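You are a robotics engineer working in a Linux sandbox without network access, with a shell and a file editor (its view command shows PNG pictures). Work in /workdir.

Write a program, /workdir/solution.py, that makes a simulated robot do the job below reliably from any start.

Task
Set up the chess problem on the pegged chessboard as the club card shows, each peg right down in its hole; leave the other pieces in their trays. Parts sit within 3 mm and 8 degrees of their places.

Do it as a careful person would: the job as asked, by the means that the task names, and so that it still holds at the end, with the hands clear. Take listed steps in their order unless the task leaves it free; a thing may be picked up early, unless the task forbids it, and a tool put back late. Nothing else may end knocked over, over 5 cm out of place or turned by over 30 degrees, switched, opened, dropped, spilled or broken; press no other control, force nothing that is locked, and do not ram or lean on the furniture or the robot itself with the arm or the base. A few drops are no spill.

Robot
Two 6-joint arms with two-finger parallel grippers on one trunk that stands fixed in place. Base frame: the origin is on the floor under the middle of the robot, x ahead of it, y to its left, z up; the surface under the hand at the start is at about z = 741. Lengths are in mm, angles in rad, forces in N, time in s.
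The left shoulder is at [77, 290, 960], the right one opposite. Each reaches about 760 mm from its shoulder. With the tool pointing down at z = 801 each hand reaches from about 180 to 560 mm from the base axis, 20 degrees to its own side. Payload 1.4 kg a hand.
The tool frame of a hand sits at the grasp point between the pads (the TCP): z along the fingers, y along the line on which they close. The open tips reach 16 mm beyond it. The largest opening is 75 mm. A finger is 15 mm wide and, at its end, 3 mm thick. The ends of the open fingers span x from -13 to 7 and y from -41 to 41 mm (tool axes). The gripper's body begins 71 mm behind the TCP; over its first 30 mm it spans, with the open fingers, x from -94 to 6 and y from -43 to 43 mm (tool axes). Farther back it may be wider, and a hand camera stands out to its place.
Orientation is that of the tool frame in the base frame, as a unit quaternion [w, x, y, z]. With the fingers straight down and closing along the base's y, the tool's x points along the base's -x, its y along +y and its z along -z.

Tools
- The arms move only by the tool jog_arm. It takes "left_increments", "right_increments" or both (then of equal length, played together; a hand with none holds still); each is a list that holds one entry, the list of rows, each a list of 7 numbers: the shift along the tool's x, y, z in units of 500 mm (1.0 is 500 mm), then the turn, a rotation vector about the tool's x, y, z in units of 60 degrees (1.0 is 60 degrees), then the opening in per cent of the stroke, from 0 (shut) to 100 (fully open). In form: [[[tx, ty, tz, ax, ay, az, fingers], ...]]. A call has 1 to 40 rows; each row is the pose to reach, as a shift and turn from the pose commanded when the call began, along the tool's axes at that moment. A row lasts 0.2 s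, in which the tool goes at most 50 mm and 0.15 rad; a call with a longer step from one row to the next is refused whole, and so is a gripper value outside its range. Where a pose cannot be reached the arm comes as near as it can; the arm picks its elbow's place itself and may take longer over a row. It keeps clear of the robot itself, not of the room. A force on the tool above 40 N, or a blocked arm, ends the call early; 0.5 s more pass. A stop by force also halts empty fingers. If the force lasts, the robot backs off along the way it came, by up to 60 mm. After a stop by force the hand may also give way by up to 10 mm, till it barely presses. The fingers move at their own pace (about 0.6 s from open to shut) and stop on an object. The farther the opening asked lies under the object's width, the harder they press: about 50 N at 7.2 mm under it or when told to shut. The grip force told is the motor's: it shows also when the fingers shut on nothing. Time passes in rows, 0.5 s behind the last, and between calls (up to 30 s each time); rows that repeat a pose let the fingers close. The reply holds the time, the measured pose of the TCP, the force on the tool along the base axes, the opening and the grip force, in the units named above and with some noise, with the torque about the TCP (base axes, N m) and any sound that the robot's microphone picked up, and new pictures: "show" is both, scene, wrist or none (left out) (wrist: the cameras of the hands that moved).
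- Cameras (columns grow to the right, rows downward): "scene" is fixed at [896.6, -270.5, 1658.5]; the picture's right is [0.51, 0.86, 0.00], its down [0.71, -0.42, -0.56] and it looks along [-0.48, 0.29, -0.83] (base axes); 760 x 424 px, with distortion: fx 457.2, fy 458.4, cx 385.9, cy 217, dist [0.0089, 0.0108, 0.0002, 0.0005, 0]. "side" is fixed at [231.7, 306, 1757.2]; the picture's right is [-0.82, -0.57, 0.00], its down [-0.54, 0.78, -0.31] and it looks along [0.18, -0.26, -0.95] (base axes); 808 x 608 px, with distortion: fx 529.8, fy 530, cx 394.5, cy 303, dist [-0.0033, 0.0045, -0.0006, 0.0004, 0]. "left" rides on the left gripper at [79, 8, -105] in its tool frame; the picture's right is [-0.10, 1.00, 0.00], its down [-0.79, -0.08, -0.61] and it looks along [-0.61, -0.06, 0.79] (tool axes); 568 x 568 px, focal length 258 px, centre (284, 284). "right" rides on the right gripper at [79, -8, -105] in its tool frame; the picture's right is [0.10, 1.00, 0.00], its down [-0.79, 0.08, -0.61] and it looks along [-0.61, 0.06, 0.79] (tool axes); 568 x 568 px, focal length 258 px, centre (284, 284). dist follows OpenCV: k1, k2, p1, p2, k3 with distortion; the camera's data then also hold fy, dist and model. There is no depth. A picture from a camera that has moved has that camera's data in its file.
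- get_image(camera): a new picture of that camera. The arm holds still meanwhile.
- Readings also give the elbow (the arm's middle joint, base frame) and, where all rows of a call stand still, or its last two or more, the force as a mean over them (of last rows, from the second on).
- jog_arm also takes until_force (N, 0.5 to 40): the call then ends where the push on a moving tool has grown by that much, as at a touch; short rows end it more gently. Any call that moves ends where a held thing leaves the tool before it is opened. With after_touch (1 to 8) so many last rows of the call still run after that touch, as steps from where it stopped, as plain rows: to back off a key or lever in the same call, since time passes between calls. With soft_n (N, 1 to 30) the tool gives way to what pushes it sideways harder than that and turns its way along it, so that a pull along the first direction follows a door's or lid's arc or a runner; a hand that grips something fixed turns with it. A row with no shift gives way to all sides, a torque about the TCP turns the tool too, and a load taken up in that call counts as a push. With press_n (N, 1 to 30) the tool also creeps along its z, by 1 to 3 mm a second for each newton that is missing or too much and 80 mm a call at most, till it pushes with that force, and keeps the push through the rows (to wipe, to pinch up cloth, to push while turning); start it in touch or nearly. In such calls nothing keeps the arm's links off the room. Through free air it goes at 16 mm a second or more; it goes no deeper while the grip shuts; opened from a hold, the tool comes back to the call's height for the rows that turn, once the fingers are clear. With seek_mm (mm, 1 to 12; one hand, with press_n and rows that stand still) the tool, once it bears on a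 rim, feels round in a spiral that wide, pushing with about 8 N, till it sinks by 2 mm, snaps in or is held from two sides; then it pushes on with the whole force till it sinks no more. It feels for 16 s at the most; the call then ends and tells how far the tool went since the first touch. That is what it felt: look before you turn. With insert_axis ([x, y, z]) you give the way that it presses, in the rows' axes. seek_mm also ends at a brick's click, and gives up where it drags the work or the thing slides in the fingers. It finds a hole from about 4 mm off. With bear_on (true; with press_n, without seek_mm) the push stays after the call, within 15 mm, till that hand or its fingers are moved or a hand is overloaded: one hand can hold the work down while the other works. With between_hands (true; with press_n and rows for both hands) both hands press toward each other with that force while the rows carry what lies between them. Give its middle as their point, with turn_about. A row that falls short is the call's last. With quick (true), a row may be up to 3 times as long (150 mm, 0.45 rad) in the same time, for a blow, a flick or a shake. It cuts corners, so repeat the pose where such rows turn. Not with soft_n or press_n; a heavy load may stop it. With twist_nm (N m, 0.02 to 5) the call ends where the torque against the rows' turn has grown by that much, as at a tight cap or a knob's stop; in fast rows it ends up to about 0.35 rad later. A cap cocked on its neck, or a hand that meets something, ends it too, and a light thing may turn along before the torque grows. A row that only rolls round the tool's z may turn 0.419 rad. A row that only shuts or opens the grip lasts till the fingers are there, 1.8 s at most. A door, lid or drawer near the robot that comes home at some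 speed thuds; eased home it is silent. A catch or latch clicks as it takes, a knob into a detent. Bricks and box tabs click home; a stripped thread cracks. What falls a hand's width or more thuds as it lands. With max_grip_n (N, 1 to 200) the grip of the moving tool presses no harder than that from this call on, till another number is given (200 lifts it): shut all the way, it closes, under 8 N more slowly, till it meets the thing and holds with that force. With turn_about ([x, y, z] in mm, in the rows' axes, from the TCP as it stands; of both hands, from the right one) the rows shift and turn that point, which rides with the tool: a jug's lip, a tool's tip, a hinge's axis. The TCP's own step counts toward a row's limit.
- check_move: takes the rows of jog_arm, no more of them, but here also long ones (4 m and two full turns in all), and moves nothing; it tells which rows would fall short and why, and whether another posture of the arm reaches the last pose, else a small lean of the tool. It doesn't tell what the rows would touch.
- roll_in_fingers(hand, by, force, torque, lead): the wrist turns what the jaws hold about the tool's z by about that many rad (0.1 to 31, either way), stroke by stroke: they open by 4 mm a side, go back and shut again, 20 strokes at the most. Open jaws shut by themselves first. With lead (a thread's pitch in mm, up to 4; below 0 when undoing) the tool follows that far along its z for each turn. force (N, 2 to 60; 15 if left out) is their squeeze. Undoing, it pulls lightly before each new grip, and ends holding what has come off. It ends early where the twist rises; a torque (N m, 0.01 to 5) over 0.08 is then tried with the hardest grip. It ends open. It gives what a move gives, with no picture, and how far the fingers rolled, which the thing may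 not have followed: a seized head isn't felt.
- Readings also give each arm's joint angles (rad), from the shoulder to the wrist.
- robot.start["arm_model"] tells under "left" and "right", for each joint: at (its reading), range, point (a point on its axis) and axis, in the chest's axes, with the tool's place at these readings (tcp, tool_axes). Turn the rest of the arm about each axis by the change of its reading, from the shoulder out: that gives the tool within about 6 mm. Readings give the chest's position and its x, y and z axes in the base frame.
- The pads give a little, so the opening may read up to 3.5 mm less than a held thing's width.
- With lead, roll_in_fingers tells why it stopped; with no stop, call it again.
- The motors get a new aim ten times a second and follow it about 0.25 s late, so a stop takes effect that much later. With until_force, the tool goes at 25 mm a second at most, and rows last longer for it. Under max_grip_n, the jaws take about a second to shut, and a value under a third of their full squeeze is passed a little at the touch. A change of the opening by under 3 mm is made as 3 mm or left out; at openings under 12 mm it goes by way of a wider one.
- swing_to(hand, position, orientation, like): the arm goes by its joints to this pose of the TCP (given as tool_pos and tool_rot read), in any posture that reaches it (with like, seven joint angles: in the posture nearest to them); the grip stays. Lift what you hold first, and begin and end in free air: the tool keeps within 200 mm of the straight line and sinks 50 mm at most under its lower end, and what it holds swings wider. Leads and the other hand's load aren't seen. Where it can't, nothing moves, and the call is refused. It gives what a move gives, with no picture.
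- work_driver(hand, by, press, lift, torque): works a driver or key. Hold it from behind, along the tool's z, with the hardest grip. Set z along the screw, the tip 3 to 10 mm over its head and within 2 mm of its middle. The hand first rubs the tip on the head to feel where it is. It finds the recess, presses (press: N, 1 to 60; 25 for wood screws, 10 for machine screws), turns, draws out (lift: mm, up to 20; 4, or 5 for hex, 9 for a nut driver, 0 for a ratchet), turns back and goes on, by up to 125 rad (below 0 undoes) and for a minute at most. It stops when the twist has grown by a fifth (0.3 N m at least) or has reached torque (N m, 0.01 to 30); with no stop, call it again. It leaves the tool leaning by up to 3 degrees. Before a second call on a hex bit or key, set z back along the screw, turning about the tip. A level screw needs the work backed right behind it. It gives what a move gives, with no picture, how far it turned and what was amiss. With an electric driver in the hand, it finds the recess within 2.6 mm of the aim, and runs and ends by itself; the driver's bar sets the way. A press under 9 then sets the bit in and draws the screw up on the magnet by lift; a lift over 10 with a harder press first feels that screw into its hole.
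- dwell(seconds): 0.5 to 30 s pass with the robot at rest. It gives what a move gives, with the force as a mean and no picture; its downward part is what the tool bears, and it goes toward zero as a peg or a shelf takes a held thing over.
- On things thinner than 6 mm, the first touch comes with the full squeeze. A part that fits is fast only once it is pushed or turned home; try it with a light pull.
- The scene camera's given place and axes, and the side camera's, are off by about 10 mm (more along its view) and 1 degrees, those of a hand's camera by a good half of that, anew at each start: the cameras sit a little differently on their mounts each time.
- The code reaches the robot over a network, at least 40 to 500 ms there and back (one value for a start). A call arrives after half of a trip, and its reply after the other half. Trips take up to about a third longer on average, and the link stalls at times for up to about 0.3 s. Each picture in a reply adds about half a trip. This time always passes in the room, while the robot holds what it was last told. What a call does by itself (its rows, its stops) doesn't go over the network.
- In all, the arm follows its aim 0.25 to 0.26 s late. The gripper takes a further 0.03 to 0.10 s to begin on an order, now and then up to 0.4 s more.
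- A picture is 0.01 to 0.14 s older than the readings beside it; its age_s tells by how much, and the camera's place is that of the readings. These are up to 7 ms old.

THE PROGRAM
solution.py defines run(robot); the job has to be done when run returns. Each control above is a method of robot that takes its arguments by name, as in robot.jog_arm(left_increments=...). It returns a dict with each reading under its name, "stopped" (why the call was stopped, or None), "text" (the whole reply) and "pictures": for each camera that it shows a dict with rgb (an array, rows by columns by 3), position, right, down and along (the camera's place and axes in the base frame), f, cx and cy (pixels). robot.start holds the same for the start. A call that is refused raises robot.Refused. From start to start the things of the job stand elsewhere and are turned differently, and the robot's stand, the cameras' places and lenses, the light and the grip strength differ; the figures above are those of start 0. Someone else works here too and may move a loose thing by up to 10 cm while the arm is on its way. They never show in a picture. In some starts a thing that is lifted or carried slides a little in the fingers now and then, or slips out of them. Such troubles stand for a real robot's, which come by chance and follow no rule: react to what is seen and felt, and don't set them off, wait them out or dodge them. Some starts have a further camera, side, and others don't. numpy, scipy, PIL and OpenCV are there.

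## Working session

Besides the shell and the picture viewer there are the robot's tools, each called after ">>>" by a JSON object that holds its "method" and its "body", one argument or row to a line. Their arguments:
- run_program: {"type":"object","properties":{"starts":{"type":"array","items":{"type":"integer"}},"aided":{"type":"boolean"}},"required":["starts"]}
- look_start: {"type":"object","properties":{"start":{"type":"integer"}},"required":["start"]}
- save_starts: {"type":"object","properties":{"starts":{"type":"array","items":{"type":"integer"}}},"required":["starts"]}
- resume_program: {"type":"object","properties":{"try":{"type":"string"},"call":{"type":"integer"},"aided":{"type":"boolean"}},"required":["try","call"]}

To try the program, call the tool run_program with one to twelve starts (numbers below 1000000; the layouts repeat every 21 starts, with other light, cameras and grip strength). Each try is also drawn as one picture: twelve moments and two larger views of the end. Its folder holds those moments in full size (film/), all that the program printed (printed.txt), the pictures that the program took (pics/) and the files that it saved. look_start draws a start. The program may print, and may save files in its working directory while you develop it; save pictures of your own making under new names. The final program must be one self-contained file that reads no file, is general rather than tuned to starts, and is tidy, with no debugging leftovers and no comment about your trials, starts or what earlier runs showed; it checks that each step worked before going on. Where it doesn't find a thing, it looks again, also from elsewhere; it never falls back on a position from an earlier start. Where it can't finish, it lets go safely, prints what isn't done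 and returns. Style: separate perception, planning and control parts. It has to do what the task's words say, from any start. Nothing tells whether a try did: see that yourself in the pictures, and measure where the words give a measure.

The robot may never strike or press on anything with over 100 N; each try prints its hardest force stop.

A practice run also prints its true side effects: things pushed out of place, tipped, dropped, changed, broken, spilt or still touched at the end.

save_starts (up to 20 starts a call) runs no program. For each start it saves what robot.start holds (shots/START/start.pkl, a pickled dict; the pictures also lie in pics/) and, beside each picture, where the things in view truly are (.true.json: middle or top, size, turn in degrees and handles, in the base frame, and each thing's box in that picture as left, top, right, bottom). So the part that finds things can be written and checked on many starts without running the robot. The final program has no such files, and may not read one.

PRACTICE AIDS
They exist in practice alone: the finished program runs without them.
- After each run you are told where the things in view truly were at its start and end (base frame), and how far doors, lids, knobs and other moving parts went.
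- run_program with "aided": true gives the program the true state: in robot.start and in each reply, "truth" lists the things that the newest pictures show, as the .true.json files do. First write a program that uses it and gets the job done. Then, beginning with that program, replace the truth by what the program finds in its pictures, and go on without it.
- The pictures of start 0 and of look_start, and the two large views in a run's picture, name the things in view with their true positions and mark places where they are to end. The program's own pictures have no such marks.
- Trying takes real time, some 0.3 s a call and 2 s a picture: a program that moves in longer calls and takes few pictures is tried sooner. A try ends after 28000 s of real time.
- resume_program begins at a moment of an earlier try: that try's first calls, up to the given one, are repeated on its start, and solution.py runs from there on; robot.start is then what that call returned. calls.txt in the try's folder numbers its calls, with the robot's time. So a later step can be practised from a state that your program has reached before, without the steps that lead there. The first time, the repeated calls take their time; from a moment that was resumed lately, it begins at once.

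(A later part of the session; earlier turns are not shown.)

```bash
cd /workdir && cat src/h_clearance.py src/i_paths.py src/k_arm.py src/l_crew.py
```

```text
# ======================================================================================
# Planning: room for the hand. Bodies are lists of balls (x, y, z, radius).
# ======================================================================================

def finger_balls():
    """The wedge of the finger on the tool's +y side, with its pad at y = 0."""
    balls = [[x, y, FINGERTIP, 0] for x in (-4.9, 6.3) for y in (0, 2.7)]
    for z in (14.5, 11, 7, 2.8, -3, -10, -18, -27, -37, -48, -60):
        back = np.interp(z, [-57, -38, 2.8, 16], [-92, -55, -17.6, -4.9])
        radius = np.interp(z, [-55, -11, 16], [25, 7.3, 2.7]) / 2
        first, last = back + 1.35 * radius, 6.3 - radius
        balls += [[x, radius, z, radius] for x in np.linspace(first, last, 2 + int((last - first) / (3 + radius)))]
    return np.array(balls)


FINGER = finger_balls()
PALM = np.vstack([np.c_[lattice([-78, -55, -32, -10], [-48, -24, 0, 24, 48], [-86]), np.full(20, 18)],
                  [[-44, 0, z, 38] for z in (-115, -140, -170)],
                  [[x, 7, -120, 12] for x in (10, 30, 50, 68)], [[86, 7, -114, 19]]])


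def hand_balls(hand, *openings):
    finger = np.vstack([FINGER + [0, opening / 2, 0, 0] for opening in openings])
    return np.vstack([finger, finger * [1, -1, 1, 1], PALM * [1, SIDE[hand], 1, 1]])


def placed(frame, balls, margin=0.0):
    """Balls given in a frame, as seen from its parent and grown by a margin."""
    return np.c_[carried(frame, balls), balls[:, 3] + margin]


def link_middles(hand, tools):
    """The middles of balls of LINK_RADIUS along the arm, from its shoulder to its wrist."""
    places = arm_chain(hand, joints_for(hand, tools)[0])[0][..., 1:5, :]
    shares = np.arange(1, 5)[:, None, None] / 4
    middles = places[..., None, :-1, :] * (1 - shares) + places[..., None, 1:, :] * shares
    return middles.reshape(tools.shape[:-2] + (-1, 3))


def parked(hand):
    return pose(facing(0.0), [290, 350 * SIDE[hand], TABLE + 200])


class Room:
    """The free space for one arm, as the scene and the other arm leave it. With no pose given,
    the other arm is taken to be somewhere about its parking place."""

    LINK_RADIUS = 45.0
    BESIDE_TRAYS, BETWEEN_ARMS = 270.0, 45.0

    def __init__(self, scene, eye, other_tool=None, ignore=()):
        self.scene, self.eye, self.hand = scene, eye, eye.hand
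        self.pieces = [piece for piece in scene.pieces if piece not in ignore] + list(filter(scene.is_seated, scene.lost))
        other, margin = OTHER[self.hand], self.BETWEEN_ARMS
        if other_tool is None:
            other_tool, margin = parked(other), 2 * margin
        links = link_middles(other, other_tool)
        self.other = np.vstack([placed(other_tool, hand_balls(other, FULL_OPENING)[::-3], margin),
                                np.c_[links, np.full(len(links), self.LINK_RADIUS + margin)]])

    def joints(self, tools):
        """The joint angles and the arm's slack for true tool poses."""
        return joints_for(self.hand, self.eye.errors.reading_for(tools))

    def within_reach(self, tools):
        """The tool poses, drawn a little toward the shoulder where the arm would fall short."""
        inward = unit(level(shoulder(self.hand) - tools[..., :3, 3]))
        for _ in range(4):
            tools = shifted(tools, np.clip(4 - self.joints(tools)[1], 0, 8)[..., None] * inward)
        return tools

    def wall_gap(self, points):
        """How far points stay from the card, the other arm and whatever stands beside the trays."""
        gap = np.full(points.shape[:-1], 1e3)
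        if self.scene.board is not None:
            local = points - self.scene.board.frame[:3, 3]
            gap = np.maximum((165 - local[..., 0]) * 0.88 + local[..., 2] * 0.48, np.abs(local[..., 1]) - 290)
        if len(self.scene.trays) == 2:
            right, left = sorted(tray.frame[1, 3] for tray in self.scene.trays)
            gap = np.minimum(gap, self.BESIDE_TRAYS + np.minimum(points[..., 1] - right, left - points[..., 1]))
        near = points[..., 2] > (self.other[:, 2] - self.other[:, 3]).min() - 90
        gap[near] = np.minimum(gap[near], (cdist(self.other[:, :3], points[near]) - self.other[:, 3:]).min(0))
        return gap

    def piece_gap(self, points, radii):
        flat, radii = points.reshape(-1, 3), np.broadcast_to(radii, points.shape[:-1]).ravel()
        gap = np.full(len(flat), 1e3)
        for piece in self.pieces:
            near = np.flatnonzero(cdist([piece.middle], flat)[0] < radii + piece.shape.length / 2 + 35)
            gap[near] = np.minimum(gap[near], piece.gap(flat[near]))
        return gap.reshape(points.shape[:-1])

    def gaps(self, tools, balls):
        """For tool poses: how far each ball on the tool stays from the ground, and from all else."""
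        points, radii = carried(tools, balls), balls[:, 3]
        links = self.wall_gap(link_middles(self.hand, tools)[..., 1::3, :]).min(-1, keepdims=True)
        rest = np.minimum(self.piece_gap(points, radii), self.wall_gap(points)) - radii
        return self.scene.ground_gap(points) - radii, np.minimum(rest, links - self.LINK_RADIUS)

    def gap(self, tools, balls):
        return np.minimum(*self.gaps(tools, balls)).min(-1)

    def risk(self, tools, balls):
        """How tight it is for a body on the tool. The fingertips' place is known best, so they
        may come nearest to things."""
        ground, rest = self.gaps(tools, balls)
        doubt = np.minimum(np.hypot(balls[:, 0], balls[:, 2] - FINGERTIP) / 90, 1)
        return (0.7 * shortfall(ground, 4 * doubt, 1 + 13 * doubt).max(-1)
                + 1.5 * shortfall(rest, 2.5 + 3 * doubt, 8 + 10 * doubt).max(-1))

    def posture_risk(self, tools, lookout):
        """The risk of nearing the arm's limits, of a wrist that is turned far, of seeing few
        landmarks from a lookout's height above the pose, and of repeating what has failed."""
        joints, slack = joints_for(self.hand, tools)
        near = slack > -60
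        if near.any():
            slack[near] = self.joints(tools[near])[1]
        tilt = -np.arcsin(tools[:, 2, 0].clip(-1, 1))
        repeating = sum(np.exp(-np.sum(((tools - failed) / [0.5, 0.5, 0.5, 30])**2, axis=(1, 2)))
                        for failed in self.scene.failed_poses)
        return (shortfall(slack, 7, 40) + 0.03 * joints[:, 5]**2 + 0.15 * ((tilt - 12 * DEG) / (35 * DEG))**2
                + 0.6 * shortfall(self.marks_seen(shifted(tools, lookout * UP)), 0, 9) + 0.7 * repeating)

    def marks_seen(self, tools):
        """How many marks of the board and the trays the camera sees well from each tool pose."""
        cameras, marks = tools @ self.eye.mount, self.scene.marks()
        local = carried(inverse(cameras), marks)
        aside, down, ahead = np.abs(local[..., 0]), local[..., 1], local[..., 2]
        return np.sum((np.maximum(aside, -down) < 1.05 * ahead) & (down < np.maximum(aside - 0.3 * ahead, 0))
                      & (cameras[:, 2, 3:] - marks[:, 2] > 0.22 * norm(local)) & (ahead < 400), axis=1)


def shortfall(value, needed, wanted):
    """Zero from the wanted value on, one at the needed value, infinite below it."""
    return np.where(value < needed, np.inf, np.clip((wanted - value) / (wanted - needed), 0, 1)**2)
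# ======================================================================================
# Planning: ways and viewpoints.
# ======================================================================================

OVER_ANY_PIECE = 105.0  # The TCP's height at which the fingers clear even a piece not yet seen.


def straight(start, end, step, turn=0.12):
    """Poses along the straight way to the end, at most a step (mm) and a turn apart."""
    twist = twist_between(start, end)
    count = int(max(norm(twist[:3]) / step, norm(twist[3:]) / turn)) + 1
    return twisted(start, np.arange(1, count + 1)[:, None] / count * twist)


def plan_way(room, start, end, balls, margin):
    """True tool poses from start to end: by the joints, and only as high as it takes to clear
    everything by the margin. None if there is no such way."""
    first, last = (room.joints(tool)[0] for tool in (start, end))
    count = 2 + int(max(norm(end[:3, 3] - start[:3, 3]) / 12, np.abs(last - first).max() / 0.05))
    way = room.eye.errors.true_pose(tool_at(room.hand, np.linspace(first, last, count)))
    way[0], way[-1] = start, end
    lifts, blocked = np.zeros(count), np.ones(count, bool)
    while blocked.any():
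        if lifts.max() > 200:
            return None
        lacking = margin - room.gap(shifted(way, np.outer(lifts, UP))[blocked], balls)
        lifts[blocked] += np.where(lacking > 0, np.clip(lacking, 3, 20), 0)
        blocked[blocked] = lacking > 0
    apart = np.abs(np.subtract.outer(np.arange(count), np.arange(count)))
    way = shifted(way, np.outer((lifts - 5 * np.maximum(apart - 1, 0)).max(1), UP))
    way = room.within_reach(way)
    if room.joints(way[1:])[1].min() < 0 or room.gap(way, balls).min() < margin / 2:
        return None
    return np.concatenate([way, end[None]])


def way_out(room, tool, balls):
    """The short straight shift along which a hand gains the most room."""
    shifts = 35 * BALL_CORNERS[BALL_CORNERS[:, 2] >= 0]
    gaps = sum(room.gap(shifted(tool, share * shifts), balls) for share in (0.15, 0.3, 0.6, 1.0))
    return shifts[np.argmax(gaps + 20 * np.minimum(room.joints(shifted(tool, shifts))[1], 2))]


def overviews(hand):
    """Tool poses high over the table, from the hand's own side inward; then further ones."""
    return [mirrored(hand, pose(facing(heading * DEG, tilt * DEG), [x, y, TABLE + height]))
            for x, y, height, heading, tilt in (
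                (420, 310, 280, 10, 18), (425, 200, 280, -8, 18), (430, 100, 265, -22, 22), (450, 0, 230, -40, 30),
                (500, 60, 180, -30, 25), (520, 180, 230, 0, 25), (480, 300, 250, -20, 22), (360, 180, 250, 0, 8))]


def viewpoints(room, target, distance, margin, aside=0.0):
    """Reachable, free tool poses from which the camera sees a target clear of the fingers, by
    some angle aside from the picture's middle."""
    radial = bearing(target - shoulder(room.hand))
    heading, tilt, pitch = lattice(np.arange(-120, 121, 15), np.arange(-30, 56, 10), [8, 22]).T * DEG
    axes = facing(radial + heading, tilt)
    rays = facing(radial + heading, tilt + pitch) @ [0, np.sin(aside), np.cos(aside)]
    tools = pose(axes, target - distance * rays - axes @ room.eye.mount[:3, 3])
    tools = tools[room.joints(tools)[1] > 15]
    return tools[room.gap(tools, hand_balls(room.hand, FULL_OPENING)) > margin] if len(tools) else tools


def best_viewpoint(room, target, distance, heading, elevation, near):
    """Of the viewpoints, the one that looks most nearly along a heading and down by an elevation
    and is soon reached from the pose `near`; from farther off if need be."""
    for extra in (0, 30, 60, 100, 160):
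        tools = viewpoints(room, target, distance + extra, 25.0)
        tools = tools[tools[:, 2, 3] > TABLE + OVER_ANY_PIECE]
        if len(tools):
            rays = target - (tools @ room.eye.mount)[:, :3, 3]
            effort = np.abs(joints_for(room.hand, tools)[0] - joints_for(room.hand, near)[0]).max(1)
            return tools[np.argmin(angle_between(rays, facing(heading, np.pi / 2 - elevation)[:, 2]) + 0.08 * effort)]
    return None


def best_lookout(room, piece, other_eye, cover):
    """The viewpoint with the best sight of an upright piece past the other pieces and a cover of
    balls, across the sight line of another eye."""
    target, marks = piece.at(15.0), piece.at(np.array([8.0, 15.0, 22.0]))
    tools = np.concatenate([viewpoints(room, target, distance, 40.0, aside * DEG)
                            for distance in (190, 230, 280, 340, 420) for aside in (0, -25, 25)])
    if not len(tools):
        return None
    rays = (tools @ room.eye.mount)[:, :3, 3] - target
    lines = marks[:, None] + unit(rays)[:, None, None] * np.arange(10, 150, 5.0)[:, None]
    covered = (cdist(lines.reshape(-1, 3), cover[:, :3]) < cover[:, 3] + 2).any(1).reshape(lines.shape[:-1])
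    hidden = (covered | (room.piece_gap(lines, 0.0) < 4)).any(-1).mean(-1)
    across = np.sin(angle_between(rays, other_eye - target))
    return tools[np.argmin(2 * hidden + 2 * (1 - across) + norm(rays) / 250 + 4 * (unit(rays)[:, 2] - 0.52)**2
                           + shortfall(room.marks_seen(tools), 0, 15))]
# ======================================================================================
# Control: one arm.
# ======================================================================================

class Setback(Exception):
    """A step didn't work; the scene has to be looked at again."""


class Arm:
    """Moves a hand to true poses, closing the loop on its readings, and takes its pictures."""

    def __init__(self, robot, hand):
        self.robot, self.hand = robot, hand
        self._take_in(robot.start)
        self.command, self.aim = self.reading, FULL_OPENING
        picture = (robot.start if hand in robot.start["pictures"] else robot.get_image(camera=hand))["pictures"][hand]
        self.eye = Eye(hand, picture, self.reading)

    def _take_in(self, reply):
        joints = np.delete(np.array(reply[f"{self.hand}_joint angles"], float), 2)
        self.reading = pose(tool_at(self.hand, joints)[:3, :3], reply[f"{self.hand}_tool_pos"])
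        self.opening = float(reply[f"{self.hand}_grip_width"])
        self.force = np.array(reply.get(f"{self.hand}_mean force", reply[f"{self.hand}_contact_force"]), float)

    @property
    def tool(self):
        return self.eye.errors.true_pose(self.reading)

    def _play(self, commands, **options):
        """Runs through commanded poses, a row each; returns the last reply."""
        for begin in range(0, len(commands), 40):
            batch = np.array(commands[begin:begin + 40])
            steps = inverse(self.command) @ batch
            rows = np.c_[steps[:, :3, 3] / 500, turn_of(steps) / (60 * DEG),
                         np.full(len(steps), np.clip(100 * self.aim / FULL_OPENING, 0, 100))]
            try:
                reply = self.robot.jog_arm(**{f"{self.hand}_increments": [rows.tolist()]}, **options)
            except self.robot.Refused as refusal:
                raise Setback(f"the {self.hand} arm refused a move: {refusal}") from None
            self._take_in(reply)
            self.command = batch[-1]
            if reply["stopped"] or "would meet" in reply["text"] or norm(self.command[:3, 3] - self.reading[:3, 3]) > 40:
                self.command = self.reading
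                raise Setback(f"the {self.hand} arm stopped short ({reply['stopped'] or 'out of reach'})")
        return reply

    def follow(self, tools, step=30.0):
        """Goes through true tool poses, at most a step (mm) a row."""
        sag = np.clip(self.command[2, 3] - self.reading[2, 3], 0, 15) * UP
        fine = [self.command]
        for reading in self.eye.errors.reading_for(np.array(tools)):
            fine.extend(straight(fine[-1], shifted(reading, sag), step / 5, 0.025))
        commands = [self.command]
        for here, following in zip(fine, fine[1:]):
            twist = twist_between(commands[-1], following)
            if norm(twist[:3]) > step or norm(twist[3:]) > 0.125:
                commands.append(here)
        self._play(commands[1:] + fine[-1:] * 3)

    def nudge(self, shift, step=3.0, turn=(0, 0, 0)):
        """Shifts and turns the commanded pose, which keeps its lead over sag and friction."""
        commands = list(straight(self.command, twisted(self.command, np.r_[shift, turn]), step, 0.05))
        self._play(commands + commands[-1:])

    def rise(self, height, step=5.0):
        """Goes straight up, after giving up any push downward."""
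        self.nudge((height + max(self.reading[2, 3] - self.command[2, 3], 0)) * UP, step)

    def glide(self, tool, step=6.0):
        """Goes straight to a true pose nearby."""
        twist = twist_between(self.reading, self.eye.errors.reading_for(tool))
        self.nudge(twist[:3], step, twist[3:] * (norm(twist[3:]) > 1.0 * DEG))

    def settle(self, place, point=(0, 0, 0), tolerance=(0.7, 0.7, 1.5), tries=5):
        """Brings a point of the tool to a true place against sag and friction; returns the miss."""
        miss = place - out_of(self.tool, point)
        for _ in range(tries):
            if norm(miss / tolerance) < 1:
                break
            self.nudge(0.9 * miss * (np.abs(miss) > 0.4 * np.array(tolerance)))
            miss = place - out_of(self.tool, point)
        return miss

    def set_fingers(self, opening, **options):
        self.aim = opening
        self._play([self.command] * 3, **options)

    def look(self):
        reply = self.robot.get_image(camera=self.hand)
        view = self.eye.view(reply["pictures"][self.hand], self.opening)
        self.reading = view.reading
        return view
# ======================================================================================
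# Control: looking around.
# ======================================================================================

class Crew:
    """Both arms in their scene: moves them through free air and has them look at things."""

    def __init__(self, robot):
        self.scene = Scene()
        self.arms = {hand: Arm(robot, hand) for hand in HANDS}
        self.surprises = 0  # How often the board or a tray wasn't seen where it was expected.

    def room(self, hand):
        return Room(self.scene, self.arms[hand].eye, self.arms[OTHER[hand]].tool)

    def travel(self, hand, tool, opening=FULL_OPENING, margin=25.0, load=None):
        """Takes a hand to a pose through free air, with an opening or with a load."""
        arm = self.arms[hand]
        if load is None:
            balls = hand_balls(hand, arm.opening, opening)
        else:
            balls = np.vstack([hand_balls(hand, arm.opening), load])
        room = self.room(hand)
        way = plan_way(room, arm.tool, room.within_reach(tool), balls, margin)
        if way is None:
            raise Setback(f"there is no free way for the {hand} arm")
        if load is None:
            if arm.aim != opening and way[0, 2, 3] > arm.tool[2, 3] + margin / 2:
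                arm.follow(way[:1], 15.0)
            arm.aim = opening
        arm.follow(way)

    def park(self, hand):
        """Takes an empty hand out of the way; where that is blocked, it first edges into the open."""
        arm = self.arms[hand]
        for tries_left in (3, 2, 1, 0):
            try:
                if norm(arm.tool[:3, 3] - parked(hand)[:3, 3]) > 40:
                    self.travel(hand, parked(hand))
                return
            except Setback:
                if not tries_left:
                    raise
                arm.nudge(way_out(self.room(hand), arm.tool, hand_balls(hand, arm.opening)), 6.0)

    def hand_for(self, spot):
        """The hand that is nearer to a spot; the other one makes way."""
        hand = min(HANDS, key=lambda hand: norm(spot - shoulder(hand)))
        self.park(OTHER[hand])
        return hand

    def look(self, hand, point):
        """A new view whose pose is corrected by the landmarks near a point."""
        arm, other = self.arms[hand], self.arms[OTHER[hand]]
        view = arm.look()
        view.block(placed(other.tool, hand_balls(other.hand, other.opening), 2.0))
        expected = view.tool
        arm.eye.locate(view, self.scene.landmarks_near(point))
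        self.surprises += norm((view.tool - expected)[:3, 3]) > 14
        return view

    def look_at(self, hand, target, distance, turn, elevation):
        """A view of a target, from a direction turned aside from the arm's own."""
        heading = bearing(target - shoulder(hand)) + turn
        tool = best_viewpoint(self.room(hand), target, distance, heading, elevation, self.arms[hand].tool)
        if tool is None:
            raise Setback(f"the {hand} arm has no place to look from")
        self.travel(hand, tool)
        return self.look(hand, target)

    def _get_bearings(self, hand, least):
        """Looks over the table, at least so many times, till the camera's mount and the board are found."""
        arm, views = self.arms[hand], []
        self.park(OTHER[hand])
        for tool in overviews(hand):
            self.travel(hand, tool)
            views.append(arm.look())
            mount = measure_mount(views) if len(views) >= least else None
            if mount is None:
                continue
            arm.eye.mount = mount
            for view in views:
                view.mount = mount
            seen = [frame for frame in map(Board.search, views) if frame is not None]
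            if len(seen) >= 2:
                self.scene.board = self.scene.board or Board(set_level(seen[-1]))
                return [view for view in views if arm.eye.locate_afresh(view, self.scene.board)]
        raise Setback(f"the {hand} camera doesn't find the board")

    def find_furniture(self, looks):
        """Finds the board and the trays, with all that was known of them and of the arms' errors forgotten."""
        self.scene.forget()
        for arm in self.arms.values():
            arm.eye.errors = ArmErrors(arm.hand)
        views = [view for hand in HANDS for view in self._get_bearings(hand, looks)]
        self.scene.trays = Tray.search(views, self.scene.board)
        if len(self.scene.trays) < 2:
            raise Setback("a tray isn't found")

    def read_card(self):
        """Looks at the card from one place after another till its diagram is clear."""
        card = Card(self.scene.board)
        for number, (distance, turn, hand) in enumerate(itertools.product((390, 460), (0, 14, -14), HANDS[::-1])):
            self.park(OTHER[hand])
            card.take_in(self.look_at(hand, card.middle + 50 * EY, distance, turn * DEG, 28 * DEG))
            problem = card.read(1.25 - 0.02 * number) if number else None
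            if problem:
                return problem
        raise Setback("the card can't be read")

    def survey(self, frame, afresh=False, turn=40 * DEG):
        """Searches the table round a frame's origin for the lost pieces or, afresh, for any."""
        hand = self.hand_for(frame[:3, 3])
        corners = out_of(frame, rectangle(np.array([0, -15]), np.array([50, 55]), RACK_TOP))
        views = [self.look_at(hand, corner, 275, side * turn, 60 * DEG) for side in (-1, 1) for corner in corners[::-side]]
        spots = out_of(frame, lattice(np.arange(-215, 216, 3), np.arange(-230, 165, 3)))
        self.scene.search([view for view in views if view.located], spots, afresh)

    def examine(self, piece, turns=(-42, 42), radius=120):
        """Has a close look at a piece's place: measures the piece, checks its neighbours and
        searches there for what is lost."""
        spot = level(piece.middle) + (TABLE + 20) * UP
        hand = self.hand_for(spot)
        views = [self.look_at(hand, spot, 230, turn * DEG, 58 * DEG) for turn in turns]
        if not any(view.located for view in views):
            self.surprises += 1
            raise Setback(f"nothing round the {piece} is where it was")
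        self.scene.lose_vanished(views, spot)
        if piece in self.scene.pieces:
            self.scene.refit(views, piece)
        spots = lattice(*[np.arange(-radius, radius + 1, 3)] * 2)
        self.scene.search(views, spot + spots[norm(spots) < radius])

    def inspect_board(self):
        """Looks over the board and gives up each piece that isn't right down in its hole any more."""
        middle, views = out_of(self.scene.board.frame, BOARD_TOP * UP), []
        for hand in HANDS:
            self.park(OTHER[hand])
            views += [self.look_at(hand, middle + [ahead, 50 * SIDE[hand], 0], 240, turn * SIDE[hand] * DEG, 45 * DEG)
                      for ahead, turn in ((-60, 30), (60, 30), (60, -35), (-60, -35))]
        for hole, piece in itertools.product(map(self.scene.board.hole, SQUARES), list(self.scene.pieces)):
            if piece.sits_in(hole):
                showing = [view for view in views if view.shows(piece.at([PEG_LENGTH, piece.shape.length])).all()]
                showing.sort(key=lambda view: norm(view.eye - hole) / norm(level(unit(view.eye - hole))))
                self.scene.check_seat(showing[:3] or views, piece, hole)
```

```bash
cd /workdir && cat src/j_grasps.py; grep -n "PLAN\|SETBACK\|laid\|LOSE" runs/020_start8/notes.txt | sed 's/  */ /g; s/\[ /[/g; s/ \]/]/g; s/| truth//' | cut -c1-220
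```

```text
# ======================================================================================
# Planning: grips, and the stops of a piece on its way to its square.
#
# A grip is known by its height on the piece and by its angle: the tool's tilt at which the
# held piece is upright. Far squares are reached only with a large tilt, and a lying piece
# can seldom be taken at such an angle. So it may have to be stood in a spare hole and
# gripped anew there, and before that to be laid down on the table another way round.
# ======================================================================================

GRIP_HEIGHTS = {"king": (54, 41, 26), "queen": (53.5, 40, 26), "bishop": (41, 34, 26),
                "rook": (40, 35, 26), "pawn": (33, 30, 27), "knight": (35, 30, 25)}
GRIP_ANGLES = np.arange(-160, 161, 4) * DEG
GRIP_DEPTHS = {11.0: 0.0, 7.0: 0.03, 5.5: 0.1, 4.0: 0.3}  # From the fingertips, with their risks.
LEEWAYS = {9.0: 0.0, 6.0: 0.15, 3.5: 0.5}  # Between each open pad and the piece, with their risks.
MOST_LEAN = 25 * DEG
RUN_UP = 5.0  # From the fingers to the piece as a push begins.


def lean_risk(shape, lean):
    """The risk of setting a leaning peg into its hole and letting it swing upright in the fingers."""
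    most = MOST_LEAN if shape.round else MOST_LEAN / 2
    return 1.2 * shortfall(-np.abs(lean), -most, -3 * DEG)


def pad_points(axes, depth):
    """Where on the pads (tool frame) to hold a piece: near their lowest corner."""
    inset = min(depth, 8.0)
    x = np.interp(axes[..., 2, 0], [-0.35, 0.35], [6.3 - inset, -4.9 + 0.42 * inset])
    return np.multiply.outer(x, EX) + (FINGERTIP - depth) * UP


def beyond_pad(points):
    """How far points (tool frame) lie outside the pads' outline."""
    x, z = points[..., 0], points[..., 2] - FINGERTIP
    return np.maximum(np.maximum(z, x - 6.3), 0.69 * z - 0.72 * (x + 4.9))


def resting_axes(piece):
    """The piece's axes; if it lies, rolled so that y is level."""
    if piece.upright:
        return piece.frame[:3, :3]
    across = unit(np.cross(UP, piece.axis) + 1e-6 * piece.frame[:3, 1])
    return np.c_[np.cross(across, piece.axis), across, piece.axis]


def lying_at(piece, spot, heading):
    axes = about(UP, heading) @ about(EY, piece.shape.resting_tilt) @ about(UP, np.pi / 2)
    frame = pose(axes, spot - axes[:, 2] * piece.shape.length / 2)
    return replace(piece, frame=shifted(frame, UP * (spot[2] - out_of(frame, piece.shape.corners)[:, 2].min())))


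@dataclass
class Hold:
    """A way for a hand to take a piece."""
    hand: str
    tool: np.ndarray  # In the piece's frame.
    height: float
    opening: float


class Holds:
    """For one hand and one pose of a piece: the safest tool pose for each grip, and its risk.
    A piece that is only thought to be there may be turned about its axis at will."""

    def __init__(self, room, piece, real):
        self.room, self.piece, self.real = room, piece, real
        self.heights = *GRIP_HEIGHTS[piece.shape.kind], piece.shape.length / 2
        self.risk = np.full((len(self.heights), len(GRIP_ANGLES)), np.inf)
        self.tools, self.openings = np.zeros(self.risk.shape + (4, 4)), np.zeros(self.risk.shape)
        if norm(level(piece.middle - shoulder(room.hand))) < 760:
            for row, skew in itertools.product(range(len(self.heights) - 1), (0, 15, -15, 30, -30, 45, -45)):
                if skew == 0 or (real and not piece.upright):
                    self._try(row, skew * DEG)
            if not piece.upright:
                self._try_ends(len(self.heights) - 1)

    def _orientations(self, skew):
        """Tool axes with the fingers pointing downward, each with its column, roll and risk."""
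        rolls, risks = np.arange(0, 360, 12) * DEG, np.zeros(30)
        if not self.piece.upright:
            aside = np.array([0, 7, -7, 14, -14] if self.real else [0]) * DEG
            rolls, risks = np.r_[aside, aside + np.pi], np.tile(0.8 * (aside / (14 * DEG))**2, 2)
        which, columns = np.indices((len(rolls), len(GRIP_ANGLES))).reshape(2, -1)
        axes = resting_axes(self.piece) @ about(EX, skew) @ facing(rolls[which], GRIP_ANGLES[columns])
        risks = risks[which] + (skew / (30 * DEG))**2
        if self.real and not self.piece.shape.round:
            off_flank = np.arccos(np.abs(unit(level(axes[:, :, 1] @ self.piece.frame[:3, :3]))[:, 1]).clip(0, 1))
            risks += np.interp(off_flank / DEG, [0, 25, 45, 70, 90], [0, 0.15, 1.0, 0.4, 0.3])
        downward = axes[:, 2, 2] < -0.5
        return axes[downward], columns[downward], risks[downward]

    def _try(self, row, skew):
        piece, height = self.piece, self.heights[row]
        axes, columns, risks = self._orientations(skew)
        width = piece.shape.width_at(height)
        for depth, depth_risk in GRIP_DEPTHS.items():
            tools = pose(axes, piece.at(height) - (axes @ pad_points(axes, depth)[..., None])[..., 0])
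            foot = carried(inverse(tools), piece.at([15.0])) + np.cross(piece.axis @ axes, EY)[:, None] * [[-6], [6]]
            basic = risks + 0.3 * row + depth_risk + shortfall(beyond_pad(foot).min(1), 0.5, 2.5)
            basic += self.room.posture_risk(tools, 10 if piece.upright else 40)
            for leeway, leeway_risk in LEEWAYS.items():
                opening = width / np.cos(skew) + 24 * abs(np.tan(skew)) + 2 * leeway
                self._rate(row, columns, tools, basic + leeway_risk, opening, width)

    def _try_ends(self, row):
        """The grip between peg's tip and top: its angle doesn't count, as it serves only for laying down."""
        piece, length, corners = self.piece, self.piece.shape.length, self.piece.shape.corners
        ends = piece.at(np.array([0, length]))
        ends[1, 2] = out_of(piece.frame, corners[corners[:, 2] > length - 0.5])[:, 2].max() - 1.5
        heading, tilt = lattice([-90, 90], np.arange(-32, 65, 4))[:, :2].T * DEG
        axes, middle = facing(bearing(piece.axis) + heading, tilt), level(piece.middle) + ends[:, 2].min() * UP
        for depth, depth_risk in GRIP_DEPTHS.items():
            tools = pose(axes, middle - (axes @ pad_points(axes, depth)[..., None])[..., 0])
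            basic = 0.3 * row + depth_risk + shortfall(-beyond_pad(carried(inverse(tools), ends)).max(1), 1.5, 4.0)
            basic += self.room.posture_risk(tools, 40)
            for leeway, leeway_risk in LEEWAYS.items():
                opening = min(length + 2 * leeway, FULL_OPENING)
                self._rate(row, np.zeros(len(tools), int), tools, basic + leeway_risk, opening, length)

    def _rate(self, row, columns, tools, basic, opening, width):
        """Enters the tool poses that beat their column's best, trying the likeliest first."""
        order = np.lexsort((basic, columns))
        ranks = np.arange(len(order)) - np.searchsorted(columns[order], columns[order])
        for batch in (order[ranks < 2], order[ranks >= 2]):
            batch = batch[basic[batch] < self.risk[row, columns[batch]] - 0.02]
            tips = carried(tools[batch], lattice([-4.9, 6.3], np.array([-1, 1]) * (opening / 2 + 3), [FINGERTIP]))
            batch = batch[self.room.scene.ground_gap(tips).min(1) > 0]
            if len(batch):
                fingers = hand_balls(self.room.hand, opening)[:2 * len(FINGER)]
                leeway = (self.piece.gap(carried(tools[batch], fingers)) - fingers[:, 3]).min(1)
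                risks = basic[batch] + 0.3 * shortfall(leeway, 1.5, 4.0)
                risks += self.room.risk(tools[batch], hand_balls(self.room.hand, opening + 2.5, width))
                for k, risk in zip(batch, risks):
                    if risk < self.risk[row, columns[k]]:
                        cell = row, columns[k]
                        self.risk[cell], self.tools[cell], self.openings[cell] = risk, tools[k], opening

    @cached_property
    def putting_risk(self):
        """The risk of bringing the piece into this pose, for each grip that it comes in. At angles
        below zero, the piece's head and the fingers hide its peg from the camera."""
        risk = self.risk - 0.3 * np.arange(len(self.heights))[:, None]
        if self.piece.upright:
            risk[0] = (risk[0] + lean_risk(self.piece.shape, GRIP_ANGLES[:, None] - GRIP_ANGLES)).min(1)
            risk += np.interp(GRIP_ANGLES / DEG, [-20, 0, 16], [2.5, 0.3, 0.0])
        return risk

    def hold(self, cell):
        return Hold(self.room.hand, inverse(self.piece.frame) @ self.tools[cell], self.heights[cell[0]],
                    self.openings[cell])


@dataclass
class Route:
    """The next move of a piece, to a hole or onto the table, and the risk of its whole way."""
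    risk: float = np.inf
    hold: Hold = None
    stop: Piece = None


class Router:
    """Finds the safest way of one piece to a hole, with up to two stops between."""

    MOVE_RISK = 1.0

    def __init__(self, scene, eyes, piece, ignore=()):
        self.scene, self.piece, self.tables = scene, piece, {}
        self.rooms = {eye.hand: Room(scene, eye, ignore=[piece, *ignore]) for eye in eyes}

    def holds(self, stop, hand):
        if (stop, hand) not in self.tables:
            self.tables[stop, hand] = Holds(self.rooms[hand], stop, stop is self.piece)
        return self.tables[stop, hand]

    @property
    def taking_risk(self):
        return min(self.holds(self.piece, hand).risk.min() for hand in HANDS)

    def onward(self, start, goals):
        """The best move from one pose to any of some others, each given with the risk left there."""
        best = Route()
        for hand, (goal, rest) in itertools.product(HANDS, sorted(goals.items(), key=lambda entry: entry[1])):
            taking = self.holds(start, hand)
            if taking.risk.min() + self.MOVE_RISK + rest < best.risk:
                risks = taking.risk + self.holds(goal, hand).putting_risk + self.MOVE_RISK + rest
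                if risks.min() < best.risk:
                    best = Route(risks.min(), taking.hold(np.unravel_index(risks.argmin(), risks.shape)), goal)
        return best

    def _is_free(self, spot, radius):
        return all(norm(level(other.middle - spot)) > radius for other in self.rooms["left"].pieces)

    @cached_property
    def spare_holes(self):
        """The piece stood in some free holes along the board's near edge."""
        holes = sorted(map(self.scene.board.hole, SQUARES), key=lambda hole: hole @ self.scene.board.away)[:8]
        holes = np.array(sorted(holes, key=lambda hole: hole[1]))[[0, 2, 5, 7]]
        holes = np.vstack([holes, holes + 2 * SQUARE * self.scene.board.away])
        holes = holes[cdist(holes, [self.scene.board.hole(square) for square in self.scene.problem]).min(1) > 5]
        return [standing_in(self.piece, hole) for hole in holes if self._is_free(hole, 50)]

    @cached_property
    def table_spots(self):
        """The piece laid on the table in front of the board, in several places and directions."""
        board = self.scene.board
        spots = [board.frame[:3, 3] - (BOARD_HALF + 85) * board.away + aside * np.cross(UP, board.away)
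                 for aside in (-70, 70)]
        return [lying_at(self.piece, spot, heading * DEG) for spot in spots if self._is_free(spot, 85)
                for heading in range(0, 360, 30)]

    def route_to(self, goals):
        """The best route to any of some poses."""
        goals = dict.fromkeys(goals, 0.0)
        best = self.onward(self.piece, goals)
        least = self.taking_risk + 2 * self.MOVE_RISK
        for stops in (self.spare_holes, self.table_spots):
            if best.risk > least:
                goals.update({stop: self.onward(stop, goals).risk for stop in stops if stop not in goals})
                best = self.onward(self.piece, goals)
            least += 0.7
        return best


@dataclass
class Shove:
    """A push with the shut fingers that brings a lying piece to where it can be taken."""
    risk: float = np.inf
    hold: Hold = None
    stroke: np.ndarray = None


def shoved(piece, height, stroke):
    """A lying piece after a push: pushed aside near an end, it swings round its other end."""
    ends = PEG_LENGTH + 3, GRIP_HEIGHTS[piece.shape.kind][0]
    if height not in ends:
        return replace(piece, frame=shifted(piece.frame, stroke))
    pivot = piece.at(sum(ends) - height)
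    lever = level(piece.at(height) - pivot)
    return piece.moved(np.r_[0, 0, 0, turn_of(aligning(lever, lever + stroke))], pivot)


def plan_push(room, piece, height, stroke):
    """The risk and the start pose of the safest push against a lying piece. The fingers have to
    meet it low down, or they ride up over it."""
    heading, tilt, lift = lattice(np.arange(0, 360, 15) * DEG, np.arange(-16, 57, 8) * DEG, [1.5, 4, 7, 10, 13, 14.5]).T
    axes, balls, way = facing(bearing(stroke) + heading, tilt), hand_balls(room.hand, 0.0), unit(stroke)
    tips, floor = balls[balls[:, 2] > -20], out_of(piece.frame, piece.shape.corners)[:, 2].min()
    bottom = (axes[:, 2] @ tips[:, :3].T - tips[:, 3]).min(1)
    tools = pose(axes, level(piece.at(height) - 30 * way - axes @ [0.7, 0, FINGERTIP]) + np.outer(floor + lift - bottom, UP))
    tools = tools[joints_for(room.hand, tools)[1] > -40]

    def apart(tools):
        return (piece.gap(carried(tools, tips)) - tips[:, 3]).min(1)

    for _ in range(5):
        tools = shifted(tools, np.outer(apart(tools), way))
    steepness = (apart(shifted(tools, 3 * UP)) - apart(tools)) / 3
    risks = shortfall(-steepness, -0.75, -0.05) * norm(stroke) / 12 + shortfall(-apart(tools), -1.0, -0.5)
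    tools, risks = shifted(tools, -RUN_UP * way)[risks < 2], risks[risks < 2]
    if not len(tools):
        return np.inf, None
    along = [shifted(tools, share * (stroke + RUN_UP * way)) for share in np.linspace(0, 1, 2 + int(norm(stroke) / 15))]
    risks += np.max([room.posture_risk(poses, 40) + room.risk(poses, balls) for poses in along], axis=0)
    risks += 0.3 * shortfall(np.min([apart(shifted(tools, rise * UP)) for rise in (0, 4, 8)], axis=0), 1.0, 3.5)
    return risks.min(), tools[risks.argmin()]


def plan_shove(rooms, piece):
    """The shove after which a lying piece is most safely taken; its risk includes that."""
    best, head, across = Shove(), GRIP_HEIGHTS[piece.shape.kind][0], resting_axes(piece)[:, 1]
    pushes = [(height, side * across) for height in (PEG_LENGTH + 3, PEG_LENGTH + 0.3 * head, head) for side in (1, -1)]
    pushes += [(0.0, unit(level(piece.axis))), (piece.shape.length, -unit(level(piece.axis)))]
    rooms = [room for room in rooms if norm(piece.middle - shoulder(room.hand)) < 780]
    for room, (height, way) in itertools.product(rooms, pushes):
        sunk = min(room.scene.ground_gap(out_of(piece.frame, piece.shape.filling[::7])).min(), 0)
        for length in (10, 18, 32, 50):
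            after = shoved(piece, height, length * way)
            body = out_of(after.frame, piece.shape.filling[::7])
            if room.scene.ground_gap(body).min() < sunk - 1.5 or room.piece_gap(body, 0.0).min() < min(length / 2, 12):
                break
            risk, tool = plan_push(room, piece, height, length * way)
            if risk < best.risk:
                risk += min(Holds(room, after, True).risk.min() + length / 100, 5 - length / 30)
            if risk < best.risk:
                best = Shove(risk, Hold(room.hand, inverse(piece.frame) @ tool, height, 0.0), (length + RUN_UP) * way)
    return best


# ======================================================================================
# Planning: putting down a held piece. `grip` is the piece as it lies in the tool's frame.
# ======================================================================================

def orientations(in_tool, in_world, count):
    """Tool axes, all round, that bring a direction in the tool onto one in the world."""
    return about(in_world, np.arange(count) * 2 * np.pi / count) @ aligning(in_tool, in_world)


def plan_entry(room, grip, height, width, hole, near=None):
    """The safest tool pose with the peg's tip at a hole's mouth, and the opening to let go with.
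    The tool keeps these axes till the piece is home. None if there is no such pose."""
    best, least = None, np.inf
    tip, pivot, leans = grip.at(0.0), grip.at(height), np.arange(-28, 29, 4) * DEG
    for lean in sorted(leans, key=abs):
        axes = orientations(about(EY, lean) @ grip.axis, UP, 45)
        entry, home = pose(axes, hole - axes @ tip), pose(axes, hole + (height - PEG_LENGTH) * UP - axes @ pivot)
        basic = np.minimum(lean_risk(grip.shape, lean), 2.0) + abs(lean) + np.maximum(
            room.posture_risk(entry, 3), room.posture_risk(home, 10))
        if near is not None:
            basic += angle_between(axes[:, :, 1], near[:3, 1])
        load = placed(grip.frame, grip.shape.balls)
        basic += shortfall((room.piece_gap(carried(entry, load), load[:, 3]) - load[:, 3]).min(1), 0, 6)
        for leeway, leeway_risk in ((6.0, 0.0), (3.5, 0.3)):
            fit, opening = np.flatnonzero(basic + leeway_risk < least), width + 2 * leeway
            if len(fit):
                risks = basic[fit] + leeway_risk + np.maximum(
                    room.risk(shifted(entry[fit], -3 * UP), hand_balls(room.hand, width)),
                    room.risk(home[fit], hand_balls(room.hand, width, opening)))
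                if risks.min() < least:
                    best, least = (entry[fit[risks.argmin()]], opening), risks.min()
    return best


def plan_laying(room, grip, width, stops):
    """The safest tool pose that lays the held piece down like one of some stops, or None."""
    balls, tools, risks = hand_balls(room.hand, width, width + 12), [], []
    for stop, pitch in itertools.product(stops, np.array([0, 6, -6, 14, -14, 30, -30]) * DEG):
        axes = orientations(grip.axis, about(resting_axes(stop)[:, 1], pitch) @ stop.axis, 90)
        axes = axes[(np.abs(axes[:, 2, 1]) < 0.1) & (axes[:, 2, 2] < 0)]
        lowest = (axes[:, 2] @ out_of(grip.frame, grip.shape.corners).T).min(1)
        drop = np.maximum(lowest - (axes[:, 2] @ balls[:, :3].T - balls[:, 3]).min(1) + 0.7, 0)
        tools.extend(pose(axes, level(stop.middle - axes @ grip.middle) + np.outer(TABLE + drop - lowest, UP)))
        risks.extend(0.15 * drop + 3 * abs(pitch))
    if not tools:
        return None
    tools = np.array(tools)
    risks += room.posture_risk(tools, 40) + room.risk(tools, balls)
    return tools[risks.argmin()] if np.isfinite(risks.min()) else None
17:[60] PLAN T black king [678.8 -211.8 752.9] tilt 93 head 73  d[-0.2 -0.3 -1.1] tilt 93 @60 risk 5.9 right s 41 open 38 [677.1 -211. 762.9] tilt 43 head 59 roll -1 skew 15 pad [2.3 -0. 12.] to [348.2 -34.9 749.4]
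25:[84] laid black king [348.6 -34.7 751.2] tilt 99 head 89  d[-3.3 -1.7 2.2] tilt 93 @84
27:[88] PLAN H black king [350.6 -34.8 752.2] tilt 101 head 84  d[-1.4 -1.8 3.2] tilt 93 @88 risk 2.3 right s 54 open 32 [352.8 -14.5 759.2] tilt -21 head 84 roll -0 skew 0 pad [-2.6 -0. 10.5] to [680. -31.6 787.5]
46:[157] PLAN T black rook [472. -416.3 749.4] tilt 92 head 74  d[0.1 -0.8 -0.6] tilt 92 @157 risk 3.0 right s 40 open 34 [477. -398.6 759.3] tilt 4 head -106 roll -0 skew 0 pad [-0.6 -0. 10.5] to [332. 104.1 750.1]
47:[157] SETBACK there is no free way for the right arm
50:[161] PLAN T black rook [472.1 -416.3 749.3] tilt 92 head 74  d[0.2 -0.8 -0.7] tilt 92 @161 risk 3.6 right s 40 open 41 [476.8 -399. 759.3] tilt -0 head -91 roll -0 skew 15 pad [-0.9 -0. 10.5] to [332. 104.1 750.1]
51:[161] SETBACK there is no free way for the right arm
54:[165] PLAN T black rook [472.1 -416.4 749.2] tilt 92 head 74  d[0.2 -0.9 -0.8] tilt 92 @165 risk 3.7 right s 22.9 open 64 [470.4 -415.9 759.] tilt 4 head -16 roll -0 skew 88 pad [-1.1 0. 9.8] to [332. 104.1 750.1]
55:[165] SETBACK there is no free way for the right arm
58:[169] PLAN T black rook [472.1 -416.3 749.3] tilt 92 head 74  d[0.2 -0.8 -0.7] tilt 92 @169 risk 3.8 right s 40 open 41 [477.5 -398.4 759.2] tilt 8 head -121 roll 0 skew -15 pad [-0.3 -0. 10.5] to [332. 104.1 750.1]
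59:[169] SETBACK there is no free way for the right arm
62:[173] PLAN T black rook [472.1 -416.4 749.3] tilt 92 head 74  d[0.2 -0.9 -0.7] tilt 92 @173 risk 3.9 right s 22.9 open 64 [466.8 -414.8 759.1] tilt 36 head -16 roll -0 skew 88 pad [1.3 -0. 11.2] to [332. 104.1 750.1]
67:[192] laid black rook [332.1 103.5 751.6] tilt 87 head -91  d[5.2 -3.6 1.6] tilt 92 @192
69:[197] LOSE examine black rook [332.1 103.5 751.6] tilt 87 head -91  d[5.2 -3.6 1.6] tilt 92 @197
72:[201] PLAN H black rook [326.4 104.4 750.1] tilt 92 head -89  d[-0.4 -2.7 0.1] tilt 92 @201 risk 1.6 left s 40 open 34 [326.8 83.9 759.8] tilt -32 head -89 roll -0 skew 0 pad [-2.6 0. 10.5] to [669.6 57.8 775.9]
89:[258] PLAN H black pawn [525.4 -345.5 764.9] tilt 0 head -72  d[0.4 -0.1 -0.1] tilt 0 @258 risk 1.2 right s 33 open 30 [521. -344.7 781.] tilt 40 head -12 roll 0 skew 0 pad [-1.7 -0. 5.] to [650.2 -35. 772.7]
104:[313] PLAN H black pawn [432.2 -358.1 765.1] tilt 1 head 8  d[0.2 -0.6 0.1] tilt 0 @313 risk 1.7 right s 33 open 30 [428.8 -355.2 780.9] tilt 43 head -35 roll -1 skew -0 pad [-1.7 -0. 5.] to [646.7 -5.2 772.7]
119:[364] PLAN S white knight [638. 381.3 753.8] tilt 101 head -53  d[-1.3 0.4 0.8] tilt 97 @364 risk 3.0 left s 13.0 open 0 [611.7 379.3 775.3] tilt 48 head 22 roll 0 skew -72 pad [-0.5 2.9 29.5] to [12. 8.9 -0.]
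126:[376] SETBACK the shove hasn't moved the white knight
129:[382] PLAN S white knight [640.5 384.7 753.6] tilt 98 head -68  d[-0.9 0.8 0.6] tilt 97 @382 risk 1.9 left s 20.5 open 0 [622.1 385.7 775.5] tilt 32 head -8 roll 0 skew -59 pad [-2.6 4.9 26.8] to [13.9 5.7 -0.]
135:[401] LOSE examine white knight [640.5 384.7 753.6] tilt 98 head -68  d[-7.9 -3.2 0.6] tilt 97 @401
138:[405] PLAN T white knight [648.3 388.7 753.2] tilt 98 head -75  d[-0.1 0.8 0.2] tilt 97 @405 risk 5.4 left s 24.4 open 67 [644.1 387.5 763.8] tilt 32 head 15 roll -0 skew -82 pad [1.9 0. 11.3] to [348.2 -34.9 748.8]
145:[426] laid white knight [348.2 -36.1 750.5] tilt 99 head 120  d[-4.8 -5. 2.5] tilt 97 @426
147:[431] PLAN H white knight [353.6 -33.5 749.6] tilt 97 head 117  d[0.7 -2.4 1.6] tilt 97 @431 risk 2.8 right s 35 open 37 [347.1 -20.9 758.4] tilt -33 head 117 roll -0 skew 0 pad [-2.6 -0. 10.5] to [620.4 -38.5 777.4]
164:[486] PLAN T white queen [548.5 294.9 754.5] tilt 93 head 3  d[0.1 0.1 0.5] tilt 92 @486 risk 4.4 left s 30.08253967598615 open 75 [548.4 296.6 764.7] tilt 16 head -87 roll 0 skew 87 pad [1.2 -0. 10.3] to [332. 104.1
169:[498] SETBACK there is no way to lay the white queen down
171:[505] laid white queen [332.7 103.8 750.3] tilt 92 head 60  d[0.9 -4.2 0.3] tilt 92 @505
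173:[509] PLAN H white queen [331.4 105.4 749.8] tilt 92 head 60  d[-0.4 -2.7 -0.2] tilt 92 @509 risk 1.8 left s 53.5 open 34 [343.8 126.6 759.8] tilt -20 head 60 roll 0 skew 0 pad [-2.5 -0. 10.5] to [576.7 77.2 783.1]
190:[564] PLAN H white pawn [473.6 388.1 765.3] tilt 0 head -118  d[1.2 0.2 0.3] tilt 0 @564 risk 1.1 left s 33 open 30 [470. 387.2 782.5] tilt 24 head 12 roll 0 skew -0 pad [-1.7 0. 5.] to [497.7 -22.6 772.7]
205:[614] PLAN T white king [477.6 458.7 754.4] tilt 92 head -87  d[0.2 0.9 0.4] tilt 93 @614 risk 4.1 left s 34.5 open 75 [475.6 458.6 765.3] tilt 20 head 3 roll -0 skew -88 pad [1.9 -0. 11.] to [332. 104.1 749.4]
210:[631] laid white king [331.3 104.8 749.5] tilt 93 head -90  d[1.5 -1.3 0.5] tilt 93 @631
212:[635] PLAN H white king [329.4 104. 749.4] tilt 93 head -89  d[-0.5 -2.1 0.4] tilt 93 @635 risk 1.7 left s 54 open 32 [329.7 81.7 758.9] tilt -29 head -89 roll -0 skew 0 pad [-2.6 -0. 10.5] to [467.9 -26. 787.5]
```

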